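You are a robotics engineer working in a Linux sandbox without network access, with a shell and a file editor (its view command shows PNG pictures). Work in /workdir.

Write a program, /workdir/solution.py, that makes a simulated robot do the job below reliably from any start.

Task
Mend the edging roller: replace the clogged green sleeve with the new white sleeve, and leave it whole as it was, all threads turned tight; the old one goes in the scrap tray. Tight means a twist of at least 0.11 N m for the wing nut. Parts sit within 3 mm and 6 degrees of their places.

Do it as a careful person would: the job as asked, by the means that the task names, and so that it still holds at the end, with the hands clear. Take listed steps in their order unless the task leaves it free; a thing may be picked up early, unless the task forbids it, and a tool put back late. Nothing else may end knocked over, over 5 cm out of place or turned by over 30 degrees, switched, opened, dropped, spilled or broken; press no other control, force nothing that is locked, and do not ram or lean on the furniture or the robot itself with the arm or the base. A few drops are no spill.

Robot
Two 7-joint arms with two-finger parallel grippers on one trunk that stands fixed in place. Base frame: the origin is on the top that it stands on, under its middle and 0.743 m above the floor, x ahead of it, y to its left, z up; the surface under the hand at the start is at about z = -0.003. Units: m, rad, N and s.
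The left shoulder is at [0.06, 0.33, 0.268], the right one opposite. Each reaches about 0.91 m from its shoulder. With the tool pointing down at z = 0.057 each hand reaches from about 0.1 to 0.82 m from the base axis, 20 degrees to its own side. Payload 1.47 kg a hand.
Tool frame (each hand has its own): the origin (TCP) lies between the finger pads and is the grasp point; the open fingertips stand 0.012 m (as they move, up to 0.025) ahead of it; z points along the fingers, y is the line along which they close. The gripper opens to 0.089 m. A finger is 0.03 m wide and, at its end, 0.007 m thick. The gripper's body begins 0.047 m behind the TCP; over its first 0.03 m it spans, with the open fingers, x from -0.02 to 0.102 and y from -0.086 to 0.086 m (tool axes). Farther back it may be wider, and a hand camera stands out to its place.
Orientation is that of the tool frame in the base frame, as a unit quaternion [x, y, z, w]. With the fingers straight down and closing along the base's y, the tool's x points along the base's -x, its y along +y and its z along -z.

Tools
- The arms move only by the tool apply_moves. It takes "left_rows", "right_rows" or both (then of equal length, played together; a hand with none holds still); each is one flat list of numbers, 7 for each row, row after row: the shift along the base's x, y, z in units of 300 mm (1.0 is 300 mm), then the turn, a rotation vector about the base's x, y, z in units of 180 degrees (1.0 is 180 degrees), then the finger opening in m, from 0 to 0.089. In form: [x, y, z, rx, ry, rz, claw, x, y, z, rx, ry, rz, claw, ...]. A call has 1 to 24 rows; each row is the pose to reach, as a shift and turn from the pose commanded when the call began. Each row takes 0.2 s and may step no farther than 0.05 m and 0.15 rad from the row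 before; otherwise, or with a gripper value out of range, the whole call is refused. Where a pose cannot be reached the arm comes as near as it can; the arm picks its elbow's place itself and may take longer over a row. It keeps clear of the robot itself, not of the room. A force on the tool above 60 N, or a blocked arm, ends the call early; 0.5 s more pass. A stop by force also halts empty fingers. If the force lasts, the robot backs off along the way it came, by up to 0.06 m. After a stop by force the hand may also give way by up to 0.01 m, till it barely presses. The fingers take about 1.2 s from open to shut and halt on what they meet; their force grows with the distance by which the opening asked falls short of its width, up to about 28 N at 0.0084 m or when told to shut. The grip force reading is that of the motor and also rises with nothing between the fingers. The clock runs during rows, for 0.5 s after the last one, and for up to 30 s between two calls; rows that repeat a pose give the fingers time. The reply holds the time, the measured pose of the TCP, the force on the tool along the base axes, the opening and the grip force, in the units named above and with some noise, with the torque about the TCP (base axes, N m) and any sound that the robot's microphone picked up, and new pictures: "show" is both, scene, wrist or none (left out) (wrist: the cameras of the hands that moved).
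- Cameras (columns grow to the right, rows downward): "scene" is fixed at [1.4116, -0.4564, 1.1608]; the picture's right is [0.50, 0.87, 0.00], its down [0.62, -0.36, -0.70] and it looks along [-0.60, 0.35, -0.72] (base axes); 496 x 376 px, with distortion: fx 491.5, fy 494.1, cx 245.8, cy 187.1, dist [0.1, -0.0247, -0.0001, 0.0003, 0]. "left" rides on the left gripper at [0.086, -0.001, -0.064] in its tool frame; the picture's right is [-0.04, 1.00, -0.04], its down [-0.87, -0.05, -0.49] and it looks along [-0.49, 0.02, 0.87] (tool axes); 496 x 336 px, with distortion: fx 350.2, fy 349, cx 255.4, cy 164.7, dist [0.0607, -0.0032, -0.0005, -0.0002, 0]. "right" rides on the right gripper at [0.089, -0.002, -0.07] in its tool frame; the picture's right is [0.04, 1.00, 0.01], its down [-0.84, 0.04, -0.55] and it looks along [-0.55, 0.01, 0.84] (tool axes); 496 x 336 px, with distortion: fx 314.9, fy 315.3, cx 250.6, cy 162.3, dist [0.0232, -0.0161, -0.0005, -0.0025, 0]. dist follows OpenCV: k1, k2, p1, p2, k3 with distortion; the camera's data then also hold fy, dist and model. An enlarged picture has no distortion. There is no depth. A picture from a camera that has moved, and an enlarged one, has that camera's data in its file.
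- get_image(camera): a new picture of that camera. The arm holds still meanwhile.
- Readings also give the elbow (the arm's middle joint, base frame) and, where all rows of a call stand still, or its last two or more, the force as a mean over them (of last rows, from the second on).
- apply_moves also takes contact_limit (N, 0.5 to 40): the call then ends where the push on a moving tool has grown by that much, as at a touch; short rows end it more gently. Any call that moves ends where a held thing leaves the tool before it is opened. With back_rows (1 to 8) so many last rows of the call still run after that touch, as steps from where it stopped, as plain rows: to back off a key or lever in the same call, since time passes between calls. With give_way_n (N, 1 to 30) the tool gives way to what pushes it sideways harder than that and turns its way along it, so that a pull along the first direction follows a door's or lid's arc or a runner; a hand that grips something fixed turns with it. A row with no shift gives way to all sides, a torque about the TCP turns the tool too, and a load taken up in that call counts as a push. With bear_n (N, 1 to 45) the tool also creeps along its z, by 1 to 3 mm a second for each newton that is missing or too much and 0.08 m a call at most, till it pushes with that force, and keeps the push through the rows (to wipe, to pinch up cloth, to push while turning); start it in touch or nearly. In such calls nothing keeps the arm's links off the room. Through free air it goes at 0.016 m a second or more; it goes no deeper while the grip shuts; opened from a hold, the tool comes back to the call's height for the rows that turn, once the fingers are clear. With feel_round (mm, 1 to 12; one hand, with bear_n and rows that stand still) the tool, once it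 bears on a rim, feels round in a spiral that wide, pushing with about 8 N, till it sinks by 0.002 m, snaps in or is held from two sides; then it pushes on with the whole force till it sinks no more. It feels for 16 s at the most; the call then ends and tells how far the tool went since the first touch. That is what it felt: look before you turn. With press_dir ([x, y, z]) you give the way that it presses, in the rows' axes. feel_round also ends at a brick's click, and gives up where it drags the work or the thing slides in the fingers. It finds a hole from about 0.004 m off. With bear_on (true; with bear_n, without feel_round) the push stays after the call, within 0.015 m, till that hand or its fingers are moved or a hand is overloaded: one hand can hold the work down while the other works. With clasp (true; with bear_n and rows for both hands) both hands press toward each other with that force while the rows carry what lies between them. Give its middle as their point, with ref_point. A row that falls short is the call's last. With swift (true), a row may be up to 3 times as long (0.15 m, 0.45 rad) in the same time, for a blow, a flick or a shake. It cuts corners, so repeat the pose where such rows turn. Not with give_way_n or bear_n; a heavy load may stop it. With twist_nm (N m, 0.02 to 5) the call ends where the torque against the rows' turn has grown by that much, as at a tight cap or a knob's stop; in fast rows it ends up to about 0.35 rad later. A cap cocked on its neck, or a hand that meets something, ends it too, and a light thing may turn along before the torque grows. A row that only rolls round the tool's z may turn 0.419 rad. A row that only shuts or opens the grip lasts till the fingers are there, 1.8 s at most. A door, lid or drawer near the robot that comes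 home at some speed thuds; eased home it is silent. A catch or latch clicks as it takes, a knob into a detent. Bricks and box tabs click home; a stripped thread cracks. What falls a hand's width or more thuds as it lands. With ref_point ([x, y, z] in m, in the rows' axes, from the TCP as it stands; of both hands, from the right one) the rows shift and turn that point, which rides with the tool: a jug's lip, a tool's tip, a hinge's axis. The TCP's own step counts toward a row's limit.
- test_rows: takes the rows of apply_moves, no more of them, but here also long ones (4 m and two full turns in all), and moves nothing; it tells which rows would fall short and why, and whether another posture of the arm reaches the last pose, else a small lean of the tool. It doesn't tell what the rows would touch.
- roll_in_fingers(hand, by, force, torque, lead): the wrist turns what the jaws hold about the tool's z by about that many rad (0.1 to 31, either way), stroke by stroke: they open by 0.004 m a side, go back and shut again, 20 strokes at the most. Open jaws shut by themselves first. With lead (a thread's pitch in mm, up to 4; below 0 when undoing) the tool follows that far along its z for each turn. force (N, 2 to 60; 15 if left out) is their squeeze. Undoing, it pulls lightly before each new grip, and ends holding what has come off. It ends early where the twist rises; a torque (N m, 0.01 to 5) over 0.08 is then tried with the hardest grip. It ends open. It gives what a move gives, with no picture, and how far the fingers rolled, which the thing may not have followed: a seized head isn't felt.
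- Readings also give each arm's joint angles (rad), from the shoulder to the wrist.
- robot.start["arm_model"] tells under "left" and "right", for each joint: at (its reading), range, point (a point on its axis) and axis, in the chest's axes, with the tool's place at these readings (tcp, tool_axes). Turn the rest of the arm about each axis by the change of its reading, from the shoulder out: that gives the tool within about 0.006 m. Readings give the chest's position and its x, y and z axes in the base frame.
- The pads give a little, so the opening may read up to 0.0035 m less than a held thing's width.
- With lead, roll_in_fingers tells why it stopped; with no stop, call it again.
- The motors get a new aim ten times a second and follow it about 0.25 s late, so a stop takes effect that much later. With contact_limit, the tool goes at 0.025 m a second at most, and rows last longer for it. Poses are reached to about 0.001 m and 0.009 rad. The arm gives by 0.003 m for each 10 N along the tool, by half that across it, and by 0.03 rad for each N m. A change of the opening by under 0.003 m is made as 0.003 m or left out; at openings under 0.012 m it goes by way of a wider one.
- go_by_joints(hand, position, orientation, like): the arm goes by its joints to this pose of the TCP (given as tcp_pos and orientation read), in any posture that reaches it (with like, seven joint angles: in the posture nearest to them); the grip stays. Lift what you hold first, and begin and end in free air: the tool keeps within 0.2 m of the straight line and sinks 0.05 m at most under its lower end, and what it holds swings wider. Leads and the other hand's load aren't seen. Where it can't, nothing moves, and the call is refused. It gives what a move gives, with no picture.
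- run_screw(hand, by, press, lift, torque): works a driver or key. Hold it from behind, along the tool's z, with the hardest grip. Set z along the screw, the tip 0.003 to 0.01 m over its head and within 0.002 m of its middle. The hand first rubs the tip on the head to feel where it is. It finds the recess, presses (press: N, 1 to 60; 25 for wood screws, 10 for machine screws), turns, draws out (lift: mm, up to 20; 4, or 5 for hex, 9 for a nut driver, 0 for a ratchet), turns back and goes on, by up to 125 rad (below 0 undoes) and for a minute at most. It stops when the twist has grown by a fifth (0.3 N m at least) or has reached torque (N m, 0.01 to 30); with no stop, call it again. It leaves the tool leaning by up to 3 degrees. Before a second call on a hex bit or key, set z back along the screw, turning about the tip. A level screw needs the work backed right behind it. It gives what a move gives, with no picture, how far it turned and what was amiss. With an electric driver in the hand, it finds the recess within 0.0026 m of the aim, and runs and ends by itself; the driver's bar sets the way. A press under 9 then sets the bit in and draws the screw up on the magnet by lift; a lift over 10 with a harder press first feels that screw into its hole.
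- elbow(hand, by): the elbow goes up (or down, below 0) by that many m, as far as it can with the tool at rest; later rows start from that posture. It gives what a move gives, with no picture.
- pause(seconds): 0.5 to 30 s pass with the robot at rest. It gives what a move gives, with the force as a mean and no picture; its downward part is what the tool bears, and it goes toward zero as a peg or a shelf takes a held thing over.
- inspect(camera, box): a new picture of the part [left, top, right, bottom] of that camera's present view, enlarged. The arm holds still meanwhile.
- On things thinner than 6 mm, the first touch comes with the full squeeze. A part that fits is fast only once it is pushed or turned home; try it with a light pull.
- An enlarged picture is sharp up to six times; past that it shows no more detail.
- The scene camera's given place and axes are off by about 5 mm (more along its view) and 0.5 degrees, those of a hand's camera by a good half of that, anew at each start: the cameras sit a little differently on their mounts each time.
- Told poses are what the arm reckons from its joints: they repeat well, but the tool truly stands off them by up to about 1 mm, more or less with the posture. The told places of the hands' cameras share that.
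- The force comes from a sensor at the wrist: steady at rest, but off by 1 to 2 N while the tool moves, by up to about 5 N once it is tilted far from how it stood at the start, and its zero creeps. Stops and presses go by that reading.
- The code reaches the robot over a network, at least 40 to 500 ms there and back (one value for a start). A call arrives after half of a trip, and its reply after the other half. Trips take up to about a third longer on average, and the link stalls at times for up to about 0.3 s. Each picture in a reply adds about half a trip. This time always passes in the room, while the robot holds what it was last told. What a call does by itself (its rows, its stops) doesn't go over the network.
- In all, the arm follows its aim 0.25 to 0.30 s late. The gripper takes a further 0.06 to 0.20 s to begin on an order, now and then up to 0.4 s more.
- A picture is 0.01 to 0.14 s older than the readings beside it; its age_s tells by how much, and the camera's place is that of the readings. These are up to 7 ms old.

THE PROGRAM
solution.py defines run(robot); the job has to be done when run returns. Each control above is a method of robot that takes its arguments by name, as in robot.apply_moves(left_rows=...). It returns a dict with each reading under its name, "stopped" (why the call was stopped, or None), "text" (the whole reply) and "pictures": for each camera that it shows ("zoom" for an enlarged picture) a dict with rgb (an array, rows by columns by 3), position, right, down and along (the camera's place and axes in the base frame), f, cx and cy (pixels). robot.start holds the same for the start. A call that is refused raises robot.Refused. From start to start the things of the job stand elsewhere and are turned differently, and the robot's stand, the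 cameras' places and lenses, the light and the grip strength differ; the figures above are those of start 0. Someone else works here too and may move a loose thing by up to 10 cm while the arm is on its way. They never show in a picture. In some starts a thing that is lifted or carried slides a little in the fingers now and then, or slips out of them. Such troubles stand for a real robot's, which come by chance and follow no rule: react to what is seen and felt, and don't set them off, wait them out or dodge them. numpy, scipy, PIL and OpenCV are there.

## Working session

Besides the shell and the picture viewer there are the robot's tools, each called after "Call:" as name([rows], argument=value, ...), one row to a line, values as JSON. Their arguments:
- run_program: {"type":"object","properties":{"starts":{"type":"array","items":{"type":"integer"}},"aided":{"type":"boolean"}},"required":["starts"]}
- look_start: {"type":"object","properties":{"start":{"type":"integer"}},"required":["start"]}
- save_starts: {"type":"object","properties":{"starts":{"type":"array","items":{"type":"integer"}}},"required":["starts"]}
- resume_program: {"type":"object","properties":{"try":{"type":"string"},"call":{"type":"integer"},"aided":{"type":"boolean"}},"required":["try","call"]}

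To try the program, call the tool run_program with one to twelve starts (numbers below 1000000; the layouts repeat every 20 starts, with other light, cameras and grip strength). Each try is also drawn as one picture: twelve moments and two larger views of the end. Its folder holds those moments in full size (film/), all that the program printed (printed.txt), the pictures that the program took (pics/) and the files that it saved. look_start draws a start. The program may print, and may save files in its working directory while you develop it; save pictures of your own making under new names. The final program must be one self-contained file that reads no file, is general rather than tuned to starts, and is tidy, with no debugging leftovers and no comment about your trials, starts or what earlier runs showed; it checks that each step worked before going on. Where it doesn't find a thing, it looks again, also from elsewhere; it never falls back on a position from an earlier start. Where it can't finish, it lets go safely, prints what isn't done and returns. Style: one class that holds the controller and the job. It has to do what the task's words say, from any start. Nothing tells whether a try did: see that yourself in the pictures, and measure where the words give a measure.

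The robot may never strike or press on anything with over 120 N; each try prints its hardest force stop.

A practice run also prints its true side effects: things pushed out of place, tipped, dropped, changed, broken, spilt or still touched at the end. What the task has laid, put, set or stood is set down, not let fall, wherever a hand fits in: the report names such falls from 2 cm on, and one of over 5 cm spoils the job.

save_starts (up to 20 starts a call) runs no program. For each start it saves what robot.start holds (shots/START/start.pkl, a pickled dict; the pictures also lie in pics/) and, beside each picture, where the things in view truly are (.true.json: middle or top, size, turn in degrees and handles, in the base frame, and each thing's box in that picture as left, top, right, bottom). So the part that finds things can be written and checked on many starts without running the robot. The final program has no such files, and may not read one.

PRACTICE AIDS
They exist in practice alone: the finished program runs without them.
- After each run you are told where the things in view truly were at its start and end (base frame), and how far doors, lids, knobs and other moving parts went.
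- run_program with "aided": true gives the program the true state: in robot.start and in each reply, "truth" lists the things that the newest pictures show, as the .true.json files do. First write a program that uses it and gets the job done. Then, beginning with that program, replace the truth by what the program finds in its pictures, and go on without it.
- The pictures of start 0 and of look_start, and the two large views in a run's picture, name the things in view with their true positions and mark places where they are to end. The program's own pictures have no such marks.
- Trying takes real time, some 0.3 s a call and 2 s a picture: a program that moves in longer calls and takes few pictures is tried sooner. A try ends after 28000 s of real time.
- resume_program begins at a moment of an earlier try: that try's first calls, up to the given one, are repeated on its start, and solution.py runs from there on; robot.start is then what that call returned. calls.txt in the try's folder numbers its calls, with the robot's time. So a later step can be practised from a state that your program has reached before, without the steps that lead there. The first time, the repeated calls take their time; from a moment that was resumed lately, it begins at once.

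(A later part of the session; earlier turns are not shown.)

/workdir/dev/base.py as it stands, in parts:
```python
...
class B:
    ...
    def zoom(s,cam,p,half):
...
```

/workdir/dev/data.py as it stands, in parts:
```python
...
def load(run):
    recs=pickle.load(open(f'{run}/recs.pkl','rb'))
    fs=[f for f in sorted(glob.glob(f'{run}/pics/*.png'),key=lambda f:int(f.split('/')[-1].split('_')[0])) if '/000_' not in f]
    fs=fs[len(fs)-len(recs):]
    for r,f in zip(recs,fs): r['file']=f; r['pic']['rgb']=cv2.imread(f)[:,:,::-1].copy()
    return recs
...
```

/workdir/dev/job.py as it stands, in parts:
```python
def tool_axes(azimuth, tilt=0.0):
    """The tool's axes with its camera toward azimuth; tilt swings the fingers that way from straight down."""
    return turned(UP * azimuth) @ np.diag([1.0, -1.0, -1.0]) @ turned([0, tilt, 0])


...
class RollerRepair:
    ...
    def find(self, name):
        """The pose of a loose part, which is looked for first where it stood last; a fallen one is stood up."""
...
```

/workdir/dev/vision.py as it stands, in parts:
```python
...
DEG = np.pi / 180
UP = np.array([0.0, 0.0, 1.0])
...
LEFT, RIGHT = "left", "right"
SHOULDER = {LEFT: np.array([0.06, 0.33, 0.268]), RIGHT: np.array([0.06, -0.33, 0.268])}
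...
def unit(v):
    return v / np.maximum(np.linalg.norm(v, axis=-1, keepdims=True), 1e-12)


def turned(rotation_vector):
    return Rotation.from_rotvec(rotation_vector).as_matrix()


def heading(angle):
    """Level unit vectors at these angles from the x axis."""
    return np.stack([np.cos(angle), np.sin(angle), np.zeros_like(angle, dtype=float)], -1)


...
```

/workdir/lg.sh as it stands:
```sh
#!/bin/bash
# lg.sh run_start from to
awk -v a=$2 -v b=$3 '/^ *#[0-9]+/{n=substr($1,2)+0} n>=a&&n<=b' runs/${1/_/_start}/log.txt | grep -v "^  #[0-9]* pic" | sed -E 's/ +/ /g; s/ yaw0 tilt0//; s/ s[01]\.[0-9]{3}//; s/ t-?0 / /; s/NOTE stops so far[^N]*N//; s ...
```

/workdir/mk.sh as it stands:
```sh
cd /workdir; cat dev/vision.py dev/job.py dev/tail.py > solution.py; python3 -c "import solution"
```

Call:
run_program(starts=[201,202,203,204,205,206,207,208,209,210,211,219], aided=false)

```text
start 201: the program ran to its end; ended at 860 s after 481 calls; force stops 0; side effects: none; picture: runs/027_start201/film.png
truly, at the start (base frame, m): new white sleeve middle [0.388, 0.12, 0.05], turned 138.0 degrees; grey inner hub middle [0.527, -0.012, 0.043], turned -5.0 degrees; black end plug middle [0.527, -0.012, 0.134], turned -5.0 degrees; yellow edge guard middle [0.527, -0.012, 0.152], turned -5.0 degrees; brass spacer middle [0.527, -0.012, 0.162], turned -5.0 degrees; wing nut middle [0.527, -0.012, 0.177], turned -5.0 degrees; clogged green sleeve middle [0.527, -0.012, 0.088], turned -5.0 degrees; roller scrap top [0.856, -0.042, 0.005], turned -5.0 degrees; repair board middle [0.558, -0.015, -0.002], turned -5.0 degrees; clamped roller frame middle [0.625, -0.021, 0.09], turned -5.0 degrees
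truly, at the end (base frame, m): new white sleeve middle [0.516, -0.037, 0.087], turned 138.0 degrees; grey inner hub middle [0.516, -0.037, 0.043], turned -4.0 degrees; black end plug middle [0.516, -0.037, 0.134], turned -112.0 degrees; yellow edge guard middle [0.516, -0.037, 0.151], turned -30.0 degrees; brass spacer middle [0.516, -0.037, 0.162], turned 127.0 degrees; wing nut middle [0.516, -0.037, 0.177], turned 94.0 degrees; clogged green sleeve middle [0.821, -0.083, 0.054], turned -32.0 degrees

start 202: the program ran to its end; ended at 901 s after 471 calls; force stops 0; side effects: none; picture: runs/027_start202/film.png
truly, at the start (base frame, m): new white sleeve middle [0.273, 0.141, 0.055], turned 131.0 degrees; yellow edge guard middle [0.381, 0.025, 0.157], turned 5.0 degrees; brass spacer middle [0.381, 0.025, 0.168], turned 5.0 degrees; wing nut middle [0.381, 0.025, 0.183], turned 5.0 degrees; clogged green sleeve middle [0.381, 0.025, 0.093], turned 5.0 degrees; roller scrap top [0.706, 0.056, 0.01], turned 5.0 degrees; clamped roller frame middle [0.48, 0.035, 0.095], turned 5.0 degrees; repair board middle [0.415, 0.029, 0.003], turned 5.0 degrees
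truly, at the end (base frame, m): new white sleeve middle [0.381, 0.025, 0.093], turned 131.0 degrees; grey inner hub middle [0.381, 0.025, 0.048], turned 9.0 degrees; yellow edge guard middle [0.381, 0.025, 0.157], turned -5.0 degrees; brass spacer middle [0.381, 0.025, 0.168], turned -19.0 degrees; wing nut middle [0.381, 0.025, 0.183], turned 142.0 degrees; clogged green sleeve middle [0.701, 0.039, 0.059], turned -12.0 degrees; roller scrap top [0.706, 0.056, 0.01], turned 5.0 degrees; clamped roller frame middle [0.48, 0.034, 0.095], turned 5.0 degrees; repair board middle [0.415, 0.028, 0.003], turned 5.0 degrees

start 203: the program ran to its end; ended at 864 s after 372 calls; force stops 0; side effects: none; picture: runs/027_start203/film.png
truly, at the start (base frame, m): new white sleeve middle [0.294, 0.042, 0.044], turned -135.0 degrees; black end plug middle [0.428, 0.029, 0.124], turned 3.0 degrees; yellow edge guard middle [0.428, 0.029, 0.141], turned 3.0 degrees; brass spacer middle [0.428, 0.029, 0.151], turned 3.0 degrees; wing nut middle [0.428, 0.029, 0.165], turned 3.0 degrees; clogged green sleeve middle [0.428, 0.029, 0.079], turned 3.0 degrees; roller scrap top [0.749, 0.044, 0.001], turned 3.0 degrees; repair board middle [0.457, 0.03, -0.006], turned 3.0 degrees; clamped roller frame middle [0.522, 0.033, 0.081], turned 3.0 degrees
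truly, at the end (base frame, m): new white sleeve middle [0.428, 0.03, 0.079], turned -136.0 degrees; black end plug middle [0.428, 0.03, 0.124], turned -92.0 degrees; yellow edge guard middle [0.428, 0.03, 0.141], turned -88.0 degrees; brass spacer middle [0.428, 0.03, 0.15], turned -30.0 degrees; wing nut middle [0.428, 0.03, 0.165], turned 34.0 degrees; clogged green sleeve middle [0.742, 0.026, 0.048], turned -13.0 degrees; roller scrap top [0.749, 0.043, 0.001], turned 3.0 degrees; repair board middle [0.457, 0.03, -0.006], turned 3.0 degrees; clamped roller frame middle [0.522, 0.034, 0.081], turned 2.0 degrees

start 204: the program ran to its end; ended at 810 s after 395 calls; force stops 0; side effects: none; picture: runs/027_start204/film.png
truly, at the start (base frame, m): new white sleeve middle [0.38, 0.166, 0.052], turned -70.0 degrees; yellow edge guard middle [0.45, 0.044, 0.147], turned 1.0 degrees; brass spacer middle [0.45, 0.044, 0.157], turned 1.0 degrees; wing nut middle [0.45, 0.044, 0.173], turned 50.0 degrees; clogged green sleeve middle [0.45, 0.044, 0.087], turned 1.0 degrees; roller scrap top [0.767, 0.05, 0.009], turned 1.0 degrees; repair board middle [0.478, 0.044, 0.002], turned 1.0 degrees; clamped roller frame middle [0.543, 0.045, 0.089], turned 1.0 degrees
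truly, at the end (base frame, m): new white sleeve middle [0.45, 0.043, 0.087], turned -70.0 degrees; yellow edge guard middle [0.45, 0.043, 0.147], turned -48.0 degrees; brass spacer middle [0.45, 0.043, 0.157], turned -42.0 degrees; wing nut middle [0.45, 0.043, 0.172], turned 4.0 degrees; clogged green sleeve middle [0.759, 0.029, 0.056], turned -15.0 degrees; roller scrap top [0.767, 0.05, 0.009], turned 1.0 degrees; repair board middle [0.478, 0.044, 0.002], turned 1.0 degrees; clamped roller frame middle [0.543, 0.045, 0.089], turned 1.0 degrees

start 205: the program ran to its end; ended at 710 s after 394 calls; force stops 0; side effects: none; picture: runs/027_start205/film.png
truly, at the start (base frame, m): new white sleeve middle [0.252, 0.027, 0.051], turned -175.0 degrees; black end plug middle [0.413, -0.002, 0.132], turned 2.0 degrees; yellow edge guard middle [0.413, -0.002, 0.149], turned 2.0 degrees; brass spacer middle [0.413, -0.002, 0.159], turned 2.0 degrees; wing nut middle [0.413, -0.002, 0.175], turned 180.0 degrees; clogged green sleeve middle [0.413, -0.002, 0.087], turned 2.0 degrees; roller scrap top [0.743, 0.009, 0.008], turned 2.0 degrees; repair board middle [0.439, -0.001, 0.001], turned 2.0 degrees; clamped roller frame middle [0.507, 0.001, 0.089], turned 2.0 degrees
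truly, at the end (base frame, m): new white sleeve middle [0.411, -0.003, 0.087], turned -175.0 degrees; black end plug middle [0.411, -0.002, 0.132], turned -80.0 degrees; yellow edge guard middle [0.411, -0.003, 0.149], turned -47.0 degrees; brass spacer middle [0.411, -0.003, 0.159], turned -30.0 degrees; wing nut middle [0.411, -0.003, 0.174], turned 56.0 degrees; clogged green sleeve middle [0.731, -0.01, 0.056], turned -15.0 degrees; roller scrap top [0.743, 0.008, 0.008], turned 2.0 degrees

start 206: the program ran to its end; ended at 750 s after 373 calls; force stops 0; side effects: none; picture: runs/027_start206/film.png
truly, at the start (base frame, m): new white sleeve middle [0.352, 0.025, 0.055], turned -31.0 degrees; black end plug middle [0.488, -0.016, 0.141], turned -2.0 degrees; yellow edge guard middle [0.488, -0.016, 0.159], turned -2.0 degrees; brass spacer middle [0.488, -0.016, 0.17], turned -2.0 degrees; wing nut middle [0.488, -0.016, 0.188], turned 51.0 degrees; clogged green sleeve middle [0.488, -0.016, 0.093], turned -2.0 degrees; roller scrap top [0.826, -0.025, 0.008], turned -2.0 degrees; repair board middle [0.521, -0.016, 0.001], turned -2.0 degrees; clamped roller frame middle [0.59, -0.018, 0.095], turned -2.0 degrees
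truly, at the end (base frame, m): new white sleeve middle [0.489, -0.015, 0.093], turned -31.0 degrees; yellow edge guard middle [0.489, -0.015, 0.159], turned -52.0 degrees; brass spacer middle [0.489, -0.015, 0.17], turned 129.0 degrees; wing nut middle [0.489, -0.015, 0.186], turned 61.0 degrees; clogged green sleeve middle [0.817, -0.042, 0.059], turned -16.0 degrees; roller scrap top [0.826, -0.025, 0.008], turned -2.0 degrees

start 207: the program ran to its end; ended at 815 s after 374 calls; force stops 0; side effects: none; picture: runs/027_start207/film.png
truly, at the start (base frame, m): new white sleeve middle [0.329, 0.144, 0.044], turned 171.0 degrees; black end plug middle [0.48, 0.028, 0.125], turned 4.0 degrees; yellow edge guard middle [0.48, 0.028, 0.142], turned 4.0 degrees; brass spacer middle [0.48, 0.028, 0.152], turned 4.0 degrees; wing nut middle [0.48, 0.028, 0.168], turned -18.0 degrees; clogged green sleeve middle [0.48, 0.028, 0.08], turned 4.0 degrees; roller scrap top [0.811, 0.049, 0.0], turned 4.0 degrees; repair board middle [0.507, 0.029, -0.007], turned 4.0 degrees; clamped roller frame middle [0.575, 0.034, 0.082], turned 4.0 degrees
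truly, at the end (base frame, m): new white sleeve middle [0.479, 0.03, 0.08], turned 169.0 degrees; black end plug middle [0.479, 0.03, 0.125], turned -89.0 degrees; yellow edge guard middle [0.478, 0.03, 0.142], turned -46.0 degrees; brass spacer middle [0.478, 0.03, 0.152], turned -39.0 degrees; wing nut middle [0.479, 0.03, 0.167], turned 24.0 degrees; clogged green sleeve middle [0.801, 0.028, 0.048], turned -10.0 degrees; roller scrap top [0.812, 0.049, 0.0], turned 4.0 degrees

start 208: the program ran to its end; ended at 690 s after 366 calls; force stops 0; side effects: none; picture: runs/027_start208/film.png
truly, at the start (base frame, m): new white sleeve middle [0.357, 0.114, 0.055], turned -15.0 degrees; yellow edge guard middle [0.429, 0.018, 0.163], turned 2.0 degrees; brass spacer middle [0.429, 0.018, 0.174], turned 2.0 degrees; wing nut middle [0.429, 0.018, 0.191], turned 22.0 degrees; clogged green sleeve middle [0.429, 0.018, 0.094], turned 2.0 degrees; roller scrap top [0.763, 0.031, 0.006], turned 2.0 degrees; repair board middle [0.467, 0.02, -0.001], turned 2.0 degrees; clamped roller frame middle [0.533, 0.022, 0.097], turned 2.0 degrees
truly, at the end (base frame, m): new white sleeve middle [0.429, 0.019, 0.094], turned -16.0 degrees; yellow edge guard middle [0.429, 0.019, 0.163], turned -15.0 degrees; brass spacer middle [0.429, 0.019, 0.174], turned -43.0 degrees; wing nut middle [0.428, 0.019, 0.19], turned 59.0 degrees; clogged green sleeve middle [0.751, 0.007, 0.058], turned -15.0 degrees; roller scrap top [0.763, 0.031, 0.006], turned 2.0 degrees; repair board middle [0.467, 0.02, -0.001], turned 2.0 degrees

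start 209: the program ran to its end; ended at 849 s after 425 calls; force stops 0; side effects: none; picture: runs/027_start209/film.png
truly, at the start (base frame, m): new white sleeve middle [0.441, 0.084, 0.055], turned -31.0 degrees; black end plug middle [0.508, -0.041, 0.143], turned -4.0 degrees; yellow edge guard middle [0.508, -0.041, 0.161], turned -4.0 degrees; brass spacer middle [0.508, -0.041, 0.171], turned -4.0 degrees; wing nut middle [0.508, -0.041, 0.188], turned -50.0 degrees; clogged green sleeve middle [0.508, -0.041, 0.094], turned -4.0 degrees; roller scrap top [0.842, -0.062, 0.008], turned -4.0 degrees; repair board middle [0.543, -0.043, 0.001], turned -4.0 degrees; clamped roller frame middle [0.61, -0.047, 0.096], turned -4.0 degrees
truly, at the end (base frame, m): new white sleeve middle [0.508, -0.039, 0.094], turned -32.0 degrees; black end plug middle [0.509, -0.039, 0.143], turned 104.0 degrees; yellow edge guard middle [0.509, -0.039, 0.161], turned -51.0 degrees; brass spacer middle [0.508, -0.039, 0.171], turned -43.0 degrees; wing nut middle [0.508, -0.039, 0.188], turned 146.0 degrees; clogged green sleeve middle [0.832, -0.077, 0.059], turned -18.0 degrees; roller scrap top [0.842, -0.062, 0.008], turned -4.0 degrees

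start 210: the program ran to its end; ended at 758 s after 402 calls; force stops 0; side effects: none; picture: runs/027_start210/film.png
truly, at the start (base frame, m): new white sleeve middle [0.292, 0.072, 0.049], turned -44.0 degrees; yellow edge guard middle [0.4, 0.025, 0.154], turned 5.0 degrees; brass spacer middle [0.4, 0.025, 0.165], turned 5.0 degrees; wing nut middle [0.4, 0.025, 0.183], turned 169.0 degrees; clogged green sleeve middle [0.4, 0.025, 0.088], turned 5.0 degrees; roller scrap top [0.733, 0.052, 0.002], turned 5.0 degrees; repair board middle [0.435, 0.028, -0.005], turned 5.0 degrees; clamped roller frame middle [0.502, 0.033, 0.09], turned 5.0 degrees
truly, at the end (base frame, m): new white sleeve middle [0.399, 0.024, 0.088], turned -45.0 degrees; grey inner hub middle [0.399, 0.023, 0.042], turned 5.0 degrees; yellow edge guard middle [0.399, 0.024, 0.154], turned -51.0 degrees; brass spacer middle [0.399, 0.024, 0.165], turned -39.0 degrees; wing nut middle [0.399, 0.024, 0.181], turned 91.0 degrees; clogged green sleeve middle [0.725, 0.028, 0.053], turned -13.0 degrees; roller scrap top [0.733, 0.052, 0.002], turned 5.0 degrees; clamped roller frame middle [0.501, 0.032, 0.09], turned 5.0 degrees; repair board middle [0.434, 0.027, -0.005], turned 5.0 degrees

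start 211: the program ran to its end; ended at 806 s after 397 calls; force stops 0; side effects: none; picture: runs/027_start211/film.png
truly, at the start (base frame, m): new white sleeve middle [0.351, 0.087, 0.051], turned 164.0 degrees; yellow edge guard middle [0.426, -0.016, 0.156], turned -7.0 degrees; brass spacer middle [0.426, -0.016, 0.166], turned -7.0 degrees; wing nut middle [0.426, -0.016, 0.182], turned -7.0 degrees; clogged green sleeve middle [0.426, -0.016, 0.089], turned -7.0 degrees; roller scrap top [0.762, -0.055, 0.004], turned -7.0 degrees; repair board middle [0.459, -0.02, -0.003], turned -7.0 degrees; clamped roller frame middle [0.527, -0.028, 0.092], turned -7.0 degrees
truly, at the end (base frame, m): new white sleeve middle [0.426, -0.016, 0.089], turned 178.0 degrees; yellow edge guard middle [0.426, -0.016, 0.156], turned -50.0 degrees; brass spacer middle [0.426, -0.016, 0.166], turned 140.0 degrees; wing nut middle [0.426, -0.016, 0.182], turned 154.0 degrees; clogged green sleeve middle [0.748, -0.072, 0.055], turned -27.0 degrees; roller scrap top [0.762, -0.055, 0.004], turned -7.0 degrees

start 219: the program ran to its end; ended at 787 s after 409 calls; force stops 0; side effects: none; picture: runs/027_start219/film.png
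truly, at the start (base frame, m): new white sleeve middle [0.238, 0.141, 0.057], turned 142.0 degrees; yellow edge guard middle [0.411, 0.057, 0.164], turned 6.0 degrees; brass spacer middle [0.411, 0.057, 0.175], turned 6.0 degrees; wing nut middle [0.411, 0.057, 0.192], turned -75.0 degrees; clogged green sleeve middle [0.411, 0.057, 0.096], turned 6.0 degrees; roller scrap top [0.747, 0.094, 0.009], turned 6.0 degrees; repair board middle [0.447, 0.061, 0.002], turned 6.0 degrees; clamped roller frame middle [0.514, 0.068, 0.098], turned 6.0 degrees
truly, at the end (base frame, m): new white sleeve middle [0.412, 0.056, 0.096], turned 142.0 degrees; yellow edge guard middle [0.412, 0.055, 0.163], turned -6.0 degrees; brass spacer middle [0.412, 0.055, 0.174], turned -38.0 degrees; wing nut middle [0.412, 0.056, 0.191], turned 134.0 degrees; clogged green sleeve middle [0.739, 0.073, 0.061], turned -10.0 degrees; roller scrap top [0.747, 0.094, 0.009], turned 6.0 degrees; repair board middle [0.447, 0.06, 0.002], turned 6.0 degrees; clamped roller frame middle [0.515, 0.068, 0.098], turned 6.0 degrees
```

View /workdir/runs/027_start201/film.png

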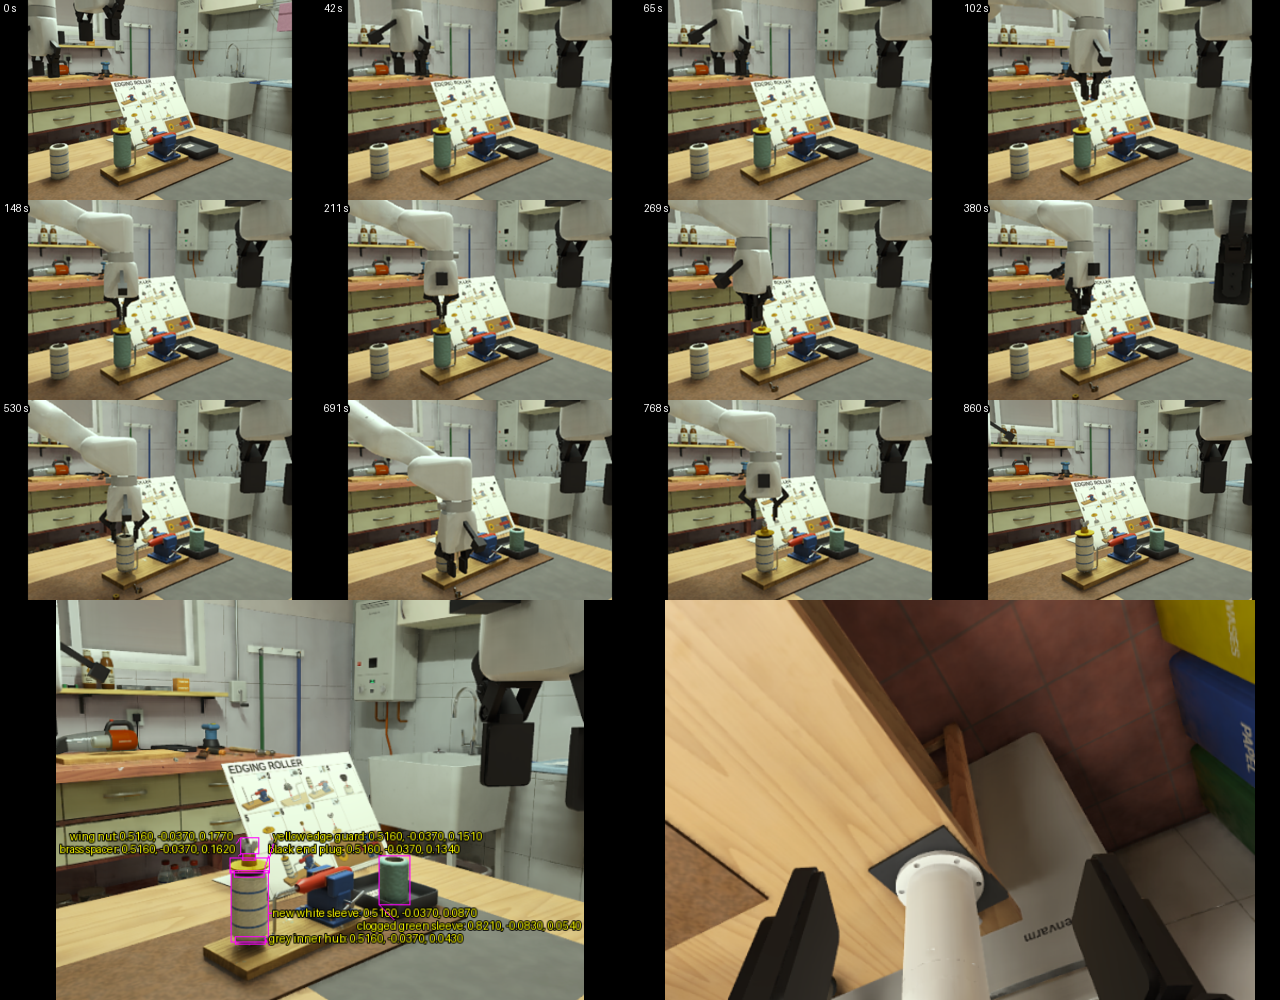

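```bash
cd /workdir; ls runs/027_start201 runs/027_start201/film; head -c 1500 runs/027_start201/calls.txt; ls runs/027_start201/pics | head -8
```

```text
runs/027_start201:
calls.txt
film
film.png
pics
printed.txt
solution.py

runs/027_start201/film:
00_0s.png
01_42s.png
02_65s.png
03_102s.png
04_148s.png
05_211s.png
06_269s.png
07_380s.png
08_530s.png
09_691s.png
10_768s.png
11_860s.png
1 1.0 s go_by_joints
2 2.3 s go_by_joints
3 3.4 s apply_moves
4 7.6 s apply_moves
5 9.9 s apply_moves
6 10.0 s inspect
7 14.7 s apply_moves
8 14.8 s inspect
9 16.8 s apply_moves
10 16.9 s inspect
11 19.2 s apply_moves
12 19.3 s inspect
13 21.7 s apply_moves
14 22.7 s go_by_joints
15 24.5 s go_by_joints
16 25.7 s apply_moves
17 25.8 s inspect
18 29.5 s apply_moves
19 32.1 s apply_moves
20 35.3 s apply_moves
21 36.1 s apply_moves
22 37.8 s apply_moves
23 37.9 s inspect
24 41.9 s apply_moves
25 42.0 s inspect
26 42.6 s inspect
27 43.2 s inspect
28 43.5 s inspect
29 44.3 s inspect
30 44.9 s inspect
31 45.4 s inspect
32 47.7 s apply_moves
33 47.8 s inspect
34 48.3 s inspect
35 48.9 s inspect
36 49.4 s inspect
37 50.0 s inspect
38 50.7 s inspect
39 52.9 s apply_moves
40 53.0 s inspect
41 53.6 s inspect
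42 54.1 s inspect
43 54.7 s inspect
44 55.2 s inspect
45 55.8 s inspect
46 58.0 s apply_moves
47 58.1 s inspect
48 58.7 s inspect
49 59.3 s inspect
50 59.6 s inspect
51 60.2 s inspect
52 60.8 s inspect
53 61.3 s inspect
54 65.2 s apply_moves
55 65.3 s inspect
56 66.0 s inspect
57 66.5 s inspect
58 66.9 s inspect
59 67.5 s inspect
60 68.2 s inspect
61 68.8 s inspect
62 69.4 s inspect
63 70.0 s inspect
64 72.8 s apply_moves
65 72.9 s inspect
66 73.1 s inspect
67 76.2 s apply_moves
68 76.3 s inspect
69 76.9 s inspect
70 77.5 s inspect
71 78.1 s inspect
72 78.7 s inspect
73 79.2 s inspect
74 79.8 s inspect
75 80.4 s inspect
76 81.0 s inspect
77 81.6 s inspect
78 82.2 s inspect
79 82.8 s 000_left.json
000_left.png
000_right.json
000_right.png
000_scene.json
000_scene.png
007_zoom.json
007_zoom.png
```

```bash
cd /workdir; python3 - <<'E'
import json,glob,numpy as np,cv2,sys
sys.path.insert(0,'dev'); from data import sheet
T={int(l.split()[0]):l.split()[1] for l in open('runs/027_start201/calls.txt')}
ims=[]
for f in sorted(glob.glob('runs/027_start201/pics/*zoom.json')):
    n=int(f.split('/')[-1][:3]); t=float(T.get(n-1,0))
    if 130<t<480:
        j=json.load(open(f)); print(n,t,np.round(np.array(j['position'])*1000))
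E
./mk.sh
```

```text
124 150.4 [342.  48. 306.]
126 155.5 [477. -81. 306.]
132 170.7 [576.  58. 307.]
194 294.9 [343.  49. 307.]
196 297.7 [ 429. -170.  307.]
198 300.0 [477. -80. 306.]
204 315.4 [576.  59. 306.]
221 341.9 [343.  49. 307.]
223 343.7 [ 429. -169.  307.]
225 346.5 [ 365. -160.  306.]
227 348.9 [477. -81. 307.]
229 358.4 [576.  59. 306.]
246 399.3 [342.  49. 307.]
248 402.1 [ 428. -169.  306.]
250 408.2 [ 365. -161.  307.]
253 416.4 [ 300. -150.  306.]
255 422.6 [477. -81. 307.]
257 427.8 [577.  59. 306.]
```

Call:
run_program(starts=[201], aided=true)

```text
start 201: the program ran to its end; ended at 838 s after 444 calls; force stops 0; side effects: none; picture: runs/028_start201/film.png
truly, at the start (base frame, m): new white sleeve middle [0.388, 0.12, 0.05], turned 138.0 degrees; grey inner hub middle [0.527, -0.012, 0.043], turned -5.0 degrees; black end plug middle [0.527, -0.012, 0.134], turned -5.0 degrees; yellow edge guard middle [0.527, -0.012, 0.152], turned -5.0 degrees; brass spacer middle [0.527, -0.012, 0.162], turned -5.0 degrees; wing nut middle [0.527, -0.012, 0.177], turned -5.0 degrees; clogged green sleeve middle [0.527, -0.012, 0.088], turned -5.0 degrees; roller scrap top [0.856, -0.042, 0.005], turned -5.0 degrees; repair board middle [0.558, -0.015, -0.002], turned -5.0 degrees; clamped roller frame middle [0.625, -0.021, 0.09], turned -5.0 degrees
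truly, at the end (base frame, m): new white sleeve middle [0.508, -0.026, 0.087], turned 140.0 degrees; grey inner hub middle [0.509, -0.026, 0.043], turned -2.0 degrees; black end plug middle [0.508, -0.026, 0.134], turned -111.0 degrees; yellow edge guard middle [0.509, -0.026, 0.151], turned -31.0 degrees; brass spacer middle [0.508, -0.026, 0.162], turned 125.0 degrees; wing nut middle [0.508, -0.026, 0.177], turned 93.0 degrees; clogged green sleeve middle [0.822, -0.074, 0.054], turned -49.0 degrees
#213 the new sleeve has been moved
calls 444 pics 85 real 1422 cpu 30
```

```bash
cd /workdir; cp dev/final_a.py solution.py; grep -n -E "refine|TRUE frame" runs/028_start201/log.txt | cut -c1-100; ./lg.sh 028_201 186 208 220
```

```text
8:      TRUE frame [625. -21.   1.] yaw -5.0 tilt 0
33:   refine spacer at[526.8 -11.2   0. ] yaw0 tilt0 q0.69 s0.980 0.39
34:   refine spacer at[526.8 -11.2   0. ] yaw0 tilt0 q0.68 s0.981 
88:   refine spacer at[526.8 -11.2   1.1] yaw0 tilt0 q0.68 s0.983 0.41
89:   refine spacer at[526.9 -11.1   1.1] yaw0 tilt0 q0.67 s0.983 
108:   refine spacer at[526.8 -11.1   1.1] yaw0 tilt0 q0.70 s0.983 0.48
185:   refine spacer at[526.8 -11.    1. ] yaw0 tilt0 q0.79 s0.983 0.61
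231:   refine guard at[526.8 -11.    0.8] yaw0 tilt0 q0.83 s0.983 0.62
279:   refine plug at[526.6 -11.1   1.2] yaw0 tilt0 q0.86 s0.983 0.57
322:   refine old sleeve at[527.  -10.5   1.5] yaw0 tilt0 q0.69 s0.983 0.54
335:      TRUE frame [607. -32.   1.] yaw -4.0 tilt 0
368:   refine hub at[508.3 -24.4   1.9] yaw0 tilt0 q0.53 s0.983 0.48
399:   refine hub at[508.2 -24.2   1.9] yaw0 tilt0 q0.64 s0.983 0.52
467:   refine new sleeve at[508.1 -24.3   1. ] yaw0 tilt0 q0.68 s0.983 0.45
512:   refine plug at[508.5 -24.6   0.8] yaw0 tilt0 q0.84 s0.983 0.65
550:   refine guard at[509.  -24.4   0.7] yaw0 tilt0 q0.74 s0.983 0.59
606:   refine spacer at[509.  -24.7   0.8] yaw0 tilt0 q0.77 s0.983 0.58
674:   refine spacer at[508.8 -24.7   0.7] yaw0 tilt0 q0.64 s0.983 0.43
751:   refine spacer at[508.8 -24.7   1. ] yaw0 tilt0 q0.67 s0.983 0.48
 #186 359s R [474.6 -48.5 350.9] az34 F [ 0.2 -0.1 -0.6] Tz 0.0 gap 73.3 J [ 0.5 0.1 0.1 1.6 -0. 1.5 0. ]
 #187 363s R [474.1 -46.4 149.9] az34 t45 F [ 0.3 -0.1 -0.5] Tz 0.06 gap 80.3 J [ 0.7 0.1 -0.1 2.7 -0. -0.4 0. ]
 #188 366s R [523.8 -12.6 124. ] az34 t45 F [ 0.1 -0.1 -0.4] Tz 0.04 gap 80.3 J [ 0.7 0.3 -0.1 2.5 -0.1 -0.4 0.1]
 #189 368s R [523.6 -12.7 124.6] az34 t45 F [ 0.1 -0.1 -0.4] Tz 0.04 gap 53.1 J [ 0.7 0.3 -0.1 2.5 -0.1 -0.4 0.1]
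> lift_clear (right)
 #190 372s R [525.5 -15. 217.3] az34 t45 F [ 2.1 -3.2 -0.6] Tz 0.27 gap 53.1 J [ 0.5 0. 0. 2.4 -0.1 -0.1 0.1]
 TRUE old sleeve [529. -13. 132.] yaw -5.0 tilt 0
 #191 377s R [523.9 -12.8 309.8] az35 t45 F [ 0.3 0. -1.2] Tz 0.04 gap 51.8 J [ 0.5 -0.1 0.1 2.3 0. 0.2 -0. ]
 TRUE hub [508. -25. 34.] yaw -2.0 tilt 0
 TRUE old sleeve [517. -18. 209.] yaw -21.0 tilt 15
 TRUE frame [607. -32. 1.] yaw -4.0 tilt 0
> stand_in_tray ()
> locate_tray ()
 #192 379s R [ 669. -105.6 317.8] az20 t45 F [ 0.2 0.2 -1. ] Tz 0.0 gap 51.8 J [ 0.4 0.1 -0. 2. 0. 0.2 -0. ]
 TRUE old sleeve [ 661. -109. 217.] yaw -35.0 tilt 15
 tray (0.9159 [849.1 -47.9 1.1])
 #194 382s R [838.5 -62.4 147.2] az20 t45 F [ 0.1 -0.1 -1.1] Tz 0.04 gap 51.8 J [ 0.3 0.9 -0. 1.2 0.1 0.2 -0.1]
 TRUE old sleeve [831. -66. 46.] yaw -36.0 tilt 15
 #195 386s R [839.2 -62.4 103.1] az20 t45 F [0.4 0.2 0.1] Tz 0.04 gap 51.8 STOP J [ 0.3 1. 0. 1.2 0.1 0.1 -0.1]
 TRUE old sleeve [831. -66. 3.] yaw -36.0 tilt 15
> mark_lost (old sleeve [842.6 -61.4 5.1])
 #196 387s R [839.3 -62.4 103.1] az20 t45 F [ 0. 0.1 -0.5] Tz 0.01 gap 72.3 J [ 0.3 1. 0. 1.2 0.1 0.1 -0.1]
 TRUE old sleeve [822. -74. 5.] yaw -49.0 tilt 0
 #197 389s R [791.5 -79.4 182.2] az20 t45 F [ 0.3 0.1 -0.6] Tz 0.02 gap 72.0 J [ 0.3 0.7 0. 1.5 0.1 0.1 -0.1]
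> find_lost ()
> sleeve_in_tray ()
 #198 391s R [ 660.5 -115.5 317.2] az20 t45 F [ 0. 0.2 -1.1] Tz 0.0 gap 72.0 J [ 0.4 0.1 -0. 2. 0. 0.2 -0. ]
 = sight (old sleeve [849.1 -47.9 54.2]x46 0.04 0.9 right) -> at[820.6 -77.1 5.1] yaw-0 tilt0 q0.78 sc0.48 0.43
 #200 394s R [ 339.9 -519.9 349.5] az20 F [ 0.4 -0.3 -0.9] Tz -0.01 gap 72.3 J [ 0. -0.5 -0.5 2.1 -0.2 1.5 -0.7]
 #201 396s R [ 340.3 -519.7 350.3] az-34 F [ 0.4 -0.1 -0.6] Tz -0.01 gap 72.3 J [-0.2 -0.5 -0.3 2.1 -0.1 1.5 0.2]
> put_on (new sleeve)
> check_stack ()
 #202 399s L [526.8 -10.6 238. ] az54 F [-0.9 0.4 -0.6] Tz 0.04 gap 70.1 
> swing (left [527. -10.5 288. ] 0.9408 0 (0.054 0.454 0.731 1.532 -0.309 1.274))
 #203 400s L [526.5 -10.1 288.1] az54 F [-0.8 0.1 -0.5] Tz 0.03 gap 70.1 J [ 0.1 0.4 0.7 1.4 -0.3 1.4 1.7]
> swing (left [527. -10.5 288. ] 0.9408 0 None)
 #204 402s L [526.7 -10.1 287.8] az54 F [-0.7 0. -0.7] Tz 0.03 gap 70.1 J [0.6 0.4 0. 1.4 0. 1.4 1.6]
 #205 403s L [527.1 -10.1 238. ] az54 F [-0.8 0.1 -0.2] Tz 0.03 gap 70.1 
 #207 406s L [526.7 -10.4 238.1] az-126 F [-0.9 -0.1 -0.6] Tz 0.03 gap 70.1 
 refine hub at[508.3 -24.4 1.9] q0.53 0.48
> slip_on (new sleeve)
> bring (new sleeve)
> pick_up (new sleeve)
> take_loose (new sleeve (0 -0.2618))
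> find (new sleeve)
```

```bash
cd /workdir; cat > dev/t40.py <<'E'
"""right arm's joints while lifting the old sleeve"""
import re,glob,sys,numpy as np
rows=[]
for run in sorted(sum([glob.glob(f'runs/{p}_start*') for p in sys.argv[1:]],[])):
    try: s=open(run+'/log.txt').read()
    except Exception: continue
    i=s.find('> lift_clear (right)'); j=s.find('> stand_in_tray',i)
    if i<0 or j<0 or 'FAIL' in s[i:j]: continue
    P=r'#\d+ \S+ R \[([^\]]*)\].*F \[([^\]]*)\].*J \[([^\]]*)\]'
    L=re.findall(P,s[:i])[-1:]+re.findall(P,s[i:j])
    p,F,J=[np.array([x[k].split() for x in L],float) for k in range(3)]
    t=np.linspace(0,len(J)-1,50); d=np.hypot(*[np.interp(t,range(len(J)),J[:,k]) for k in (1,5)]).min()
    rows.append((np.hypot(p[0,0]-60,p[0,1]+330),run[5:],d,np.ptp(J[:,0]),np.ptp(J[:,4]),np.abs(F[1:,:2]-F[0,:2]).max(),'FRAME' if 'TRUE frame' in s[i:j] else ''))
for r in sorted(rows): print('%.0f %s near%.2f dJ1 %.1f dJ5 %.1f F%.1f %s'%r)
E
python3 dev/t40.py 016 020 021 023 025 028; python3 - <<'E'
import pickle,numpy as np
s=pickle.load(open('/workdir/shots/1/start.pkl','rb')); m=s['arm_model']['right']
print(m if not isinstance(m,dict) else {k:v for k,v in m.items()}); print(s['chest position'],s['chest axes'])
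E
```

```text
475 021_start142 near0.28 dJ1 0.1 dJ5 0.0 F0.1 
475 016_start102 near0.28 dJ1 0.1 dJ5 0.1 F0.2 
475 023_start162 near0.28 dJ1 0.1 dJ5 0.0 F0.5 
476 020_start122 near0.28 dJ1 0.1 dJ5 0.0 F0.8 
477 023_start171 near0.28 dJ1 0.0 dJ5 0.0 F0.6 
477 020_start131 near0.28 dJ1 0.1 dJ5 0.0 F0.6 
477 021_start151 near0.28 dJ1 0.0 dJ5 0.0 F0.5 
478 016_start105 near0.28 dJ1 0.1 dJ5 0.0 F0.3 
478 020_start125 near0.28 dJ1 0.1 dJ5 0.0 F0.5 
478 023_start165 near0.28 dJ1 0.0 dJ5 0.0 F0.5 
487 021_start150 near0.28 dJ1 0.0 dJ5 0.0 F0.6 
487 020_start130 near0.28 dJ1 0.0 dJ5 0.0 F0.4 
488 023_start170 near0.28 dJ1 0.0 dJ5 0.0 F0.4 
492 023_start160 near0.21 dJ1 0.0 dJ5 0.1 F0.5 
492 025_start180 near0.21 dJ1 0.0 dJ5 0.0 F0.2 
492 020_start120 near0.21 dJ1 0.1 dJ5 0.0 F0.3 
493 025_start160 near0.21 dJ1 0.1 dJ5 0.0 F0.6 
500 016_start118 near0.21 dJ1 0.1 dJ5 0.0 F0.3 
500 021_start138 near0.21 dJ1 0.1 dJ5 0.0 F0.4 
503 023_start168 near0.14 dJ1 0.1 dJ5 0.1 F0.3 
505 020_start128 near0.14 dJ1 0.0 dJ5 0.1 F0.4 
507 016_start115 near0.19 dJ1 0.0 dJ5 0.0 F0.3 
507 025_start175 near0.19 dJ1 0.1 dJ5 0.1 F0.1 
508 021_start135 near0.19 dJ1 0.1 dJ5 0.0 F0.3 
510 016_start114 near0.18 dJ1 0.0 dJ5 0.0 F0.1 
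510 020_start123 near0.18 dJ1 0.1 dJ5 0.1 F0.2 
511 025_start174 near0.19 dJ1 0.0 dJ5 0.0 F0.2 
511 023_start163 near0.18 dJ1 0.1 dJ5 0.1 F0.4 
511 021_start134 near0.18 dJ1 0.0 dJ5 0.0 F0.3 
513 025_start172 near0.19 dJ1 0.1 dJ5 0.1 F0.3 
514 016_start112 near0.14 dJ1 0.1 dJ5 0.0 F0.8 
517 025_start177 near0.14 dJ1 0.1 dJ5 0.0 F0.3 
518 021_start137 near0.14 dJ1 0.1 dJ5 0.0 F0.4 
518 016_start119 near0.14 dJ1 0.1 dJ5 0.1 F0.2 
518 021_start139 near0.14 dJ1 0.2 dJ5 0.1 F0.3 
518 021_start133 near0.14 dJ1 0.0 dJ5 0.1 F0.5 
518 025_start179 near0.14 dJ1 0.0 dJ5 0.0 F0.2 
518 025_start173 near0.14 dJ1 0.0 dJ5 0.1 F0.2 
518 016_start113 near0.14 dJ1 0.1 dJ5 0.0 F0.2 
520 025_start193 near0.14 dJ1 0.1 dJ5 0.1 F0.7 
526 016_start106 near0.13 dJ1 0.0 dJ5 0.0 F0.4 
527 025_start186 near0.14 dJ1 0.1 dJ5 0.2 F1.7 
528 020_start126 near0.13 dJ1 0.1 dJ5 0.0 F1.1 
528 023_start166 near0.13 dJ1 0.0 dJ5 0.0 F0.3 
530 023_start169 near0.13 dJ1 0.1 dJ5 0.0 F1.1 
531 020_start129 near0.13 dJ1 0.1 dJ5 0.0 F1.1 
535 023_start164 near0.14 dJ1 0.1 dJ5 0.1 F0.2 
536 021_start144 near0.11 dJ1 0.1 dJ5 0.1 F0.3 
538 020_start124 near0.11 dJ1 0.1 dJ5 0.1 F0.3 
543 016_start116 near0.09 dJ1 0.0 dJ5 0.1 F0.3 
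544 025_start176 near0.11 dJ1 0.0 dJ5 0.0 F0.5 
547 020_start127 near0.09 dJ1 0.0 dJ5 0.1 F0.2 
548 023_start167 near0.09 dJ1 0.1 dJ5 0.1 F0.2 
560 023_start161 near0.03 dJ1 0.1 dJ5 0.1 F0.2 
562 028_start201 near0.03 dJ1 0.2 dJ5 0.1 F3.1 FRAME
562 016_start101 near0.03 dJ1 0.1 dJ5 0.2 F0.4 
{'at': [1.09537, -0.44017, -0.40527, 1.94063, -0.16842, 1.60937, -2.42269], 'range': [[-3.05433, 3.05433], [-2.02458, 2.05949], [-3.05433, 3.05433], [-0.05236, 3.15905], [-3.05433, 3.05433], [-1.65806, 3.10669], [-3.05433, 3.05433]], 'point': [[0.06, -0.33, 0.0], [0.06, -0.33, 0.0], [0.0029, -0.441, 0.2651], [0.0412, -0.4117, 0.2857], [0.3052, -0.198, 0.3751], [0.3052, -0.198, 0.3751], [0.3624, -0.148, 0.278]], 'axis': [[0.0, 0.0, 1.0], [-0.8891, 0.4578, 0.0], [-0.195, -0.3788, 0.9047], [-0.6538, 0.7378, 0.168], [0.7521, 0.6579, 0.0381], [-0.6584, 0.7527, 0.0004], [-0.0006, 0.0001, -1.0]], 'slides': [False, False, False, False, False, False, False], 'tcp': [0.3623, -0.148, 0.1282], 'tool_axes': [[-1.0, 0.0003, 0.0006], [0.0003, 1.0, 0.0001], [-0.0006, 0.0001, -1.0]]}
[-0.0, 0.0001, 0.268] [[1.0, -0.0004, 0.0], [0.0004, 1.0, 0.0], [0.0, 0.0, 1.0]]
```

```bash
cd /workdir; cat > dev/t41.py <<'E'
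import pickle,numpy as np
from scipy.spatial.transform import Rotation as R
from scipy.optimize import least_squares
np.set_printoptions(precision=2,suppress=True,linewidth=200)
exec(open('dev/vision.py').read()+open('dev/job.py').read())
m=pickle.load(open('/workdir/shots/1/start.pkl','rb'))['arm_model']['right']; P,A,q0=[np.array(m[k]) for k in('point','axis','at')]; A=unit(A)
def fk(q):
    M,t=np.eye(3),np.array([0,0,.268]); ax=[]
    for p,a,d in zip(P,A,q-q0):
        ax.append((M@p+t,M@a)); r=turned(a*d); t=M@(p-r@p)+t; M=M@r
    x=M@m['tcp']+t
    return x,M@np.array(m['tool_axes']).T,np.array([np.r_[np.cross(a,x-p),a*.3] for p,a in ax]).T
def ik(d,z,tilt):
    p=SHOULDER[RIGHT]*[1,1,0]+heading(.6)*d+UP*z; T=tool_axes(.6,tilt*DEG); Q=lambda v:np.array([.6,v[0],0,v[1],0,v[2],0])
    def f(v):
        x,M,_=fk(Q(v)); return np.r_[x-p,.3*R.from_matrix(M@T.T).as_rotvec()]
    s=least_squares(f,[.2,2.2,0]); q=Q(s.x); return q,np.linalg.svd(fk(q)[2])[1][-1],np.abs(s.fun).max()
if __name__=='__main__':
  print(ik(.562,.217,45))
  for tilt in (15,20,25,30,35,40,45,50,55,60):
    print(tilt,'lift',[int(1e3*min(ik(d,z,tilt)[1] for z in np.arange(.125,.33,.02))) for d in np.arange(.46,.59,.02)],'tray J4',[(round(float(ik(d-.015,.11,tilt)[0][3]),1),round(float(ik(d-.045,.245,tilt)[0][3]),1)) for d in (.76,.8,.83,.86)])
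  print('face',[(d,int(1e3*ik(d,.33,45)[1])) for d in (.5,.55,.58,.6,.62,.65)])
E
python3 dev/t41.py
```

```text
(array([ 0.6 ,  0.03,  0.  ,  2.45,  0.  , -0.12,  0.  ]), np.float64(0.00483459418751486), np.float64(3.9113199952436895e-05))
15 lift [78, 80, 83, 87, 92, 98, 104] tray J4 [(1.1, 1.1), (0.4, 0.5), (0.4, 0.4), (0.4, 0.4)]
20 lift [57, 59, 62, 66, 71, 77, 84] tray J4 [(1.3, 1.3), (0.9, 0.9), (0.4, 0.4), (0.4, 0.4)]
25 lift [36, 37, 40, 45, 51, 57, 64] tray J4 [(1.4, 1.4), (1.1, 1.1), (0.7, 0.8), (0.4, 0.4)]
30 lift [15, 15, 19, 26, 32, 40, 47] tray J4 [(1.5, 1.5), (1.2, 1.3), (0.9, 1.1), (0.4, 0.6)]
35 lift [8, 6, 6, 12, 19, 26, 34] tray J4 [(1.6, 1.6), (1.3, 1.4), (1.1, 1.2), (0.7, 0.9)]
40 lift [19, 12, 6, 4, 8, 14, 22] tray J4 [(1.6, 1.7), (1.4, 1.5), (1.2, 1.3), (0.9, 1.1)]
45 lift [27, 21, 16, 9, 3, 6, 11] tray J4 [(1.7, 1.8), (1.5, 1.6), (1.3, 1.4), (1.0, 1.2)]
50 lift [34, 30, 24, 19, 11, 5, 4] tray J4 [(1.7, 1.9), (1.5, 1.7), (1.3, 1.5), (1.1, 1.3)]
55 lift [41, 36, 31, 25, 20, 13, 7] tray J4 [(1.8, 1.9), (1.6, 1.7), (1.4, 1.6), (1.1, 1.4)]
60 lift [45, 42, 37, 32, 26, 20, 13] tray J4 [(1.8, 2.0), (1.6, 1.8), (1.4, 1.6), (1.2, 1.4)]
face [(0.5, 74), (0.55, 57), (0.58, 52), (0.6, 51), (0.62, 52), (0.65, 56)]
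```

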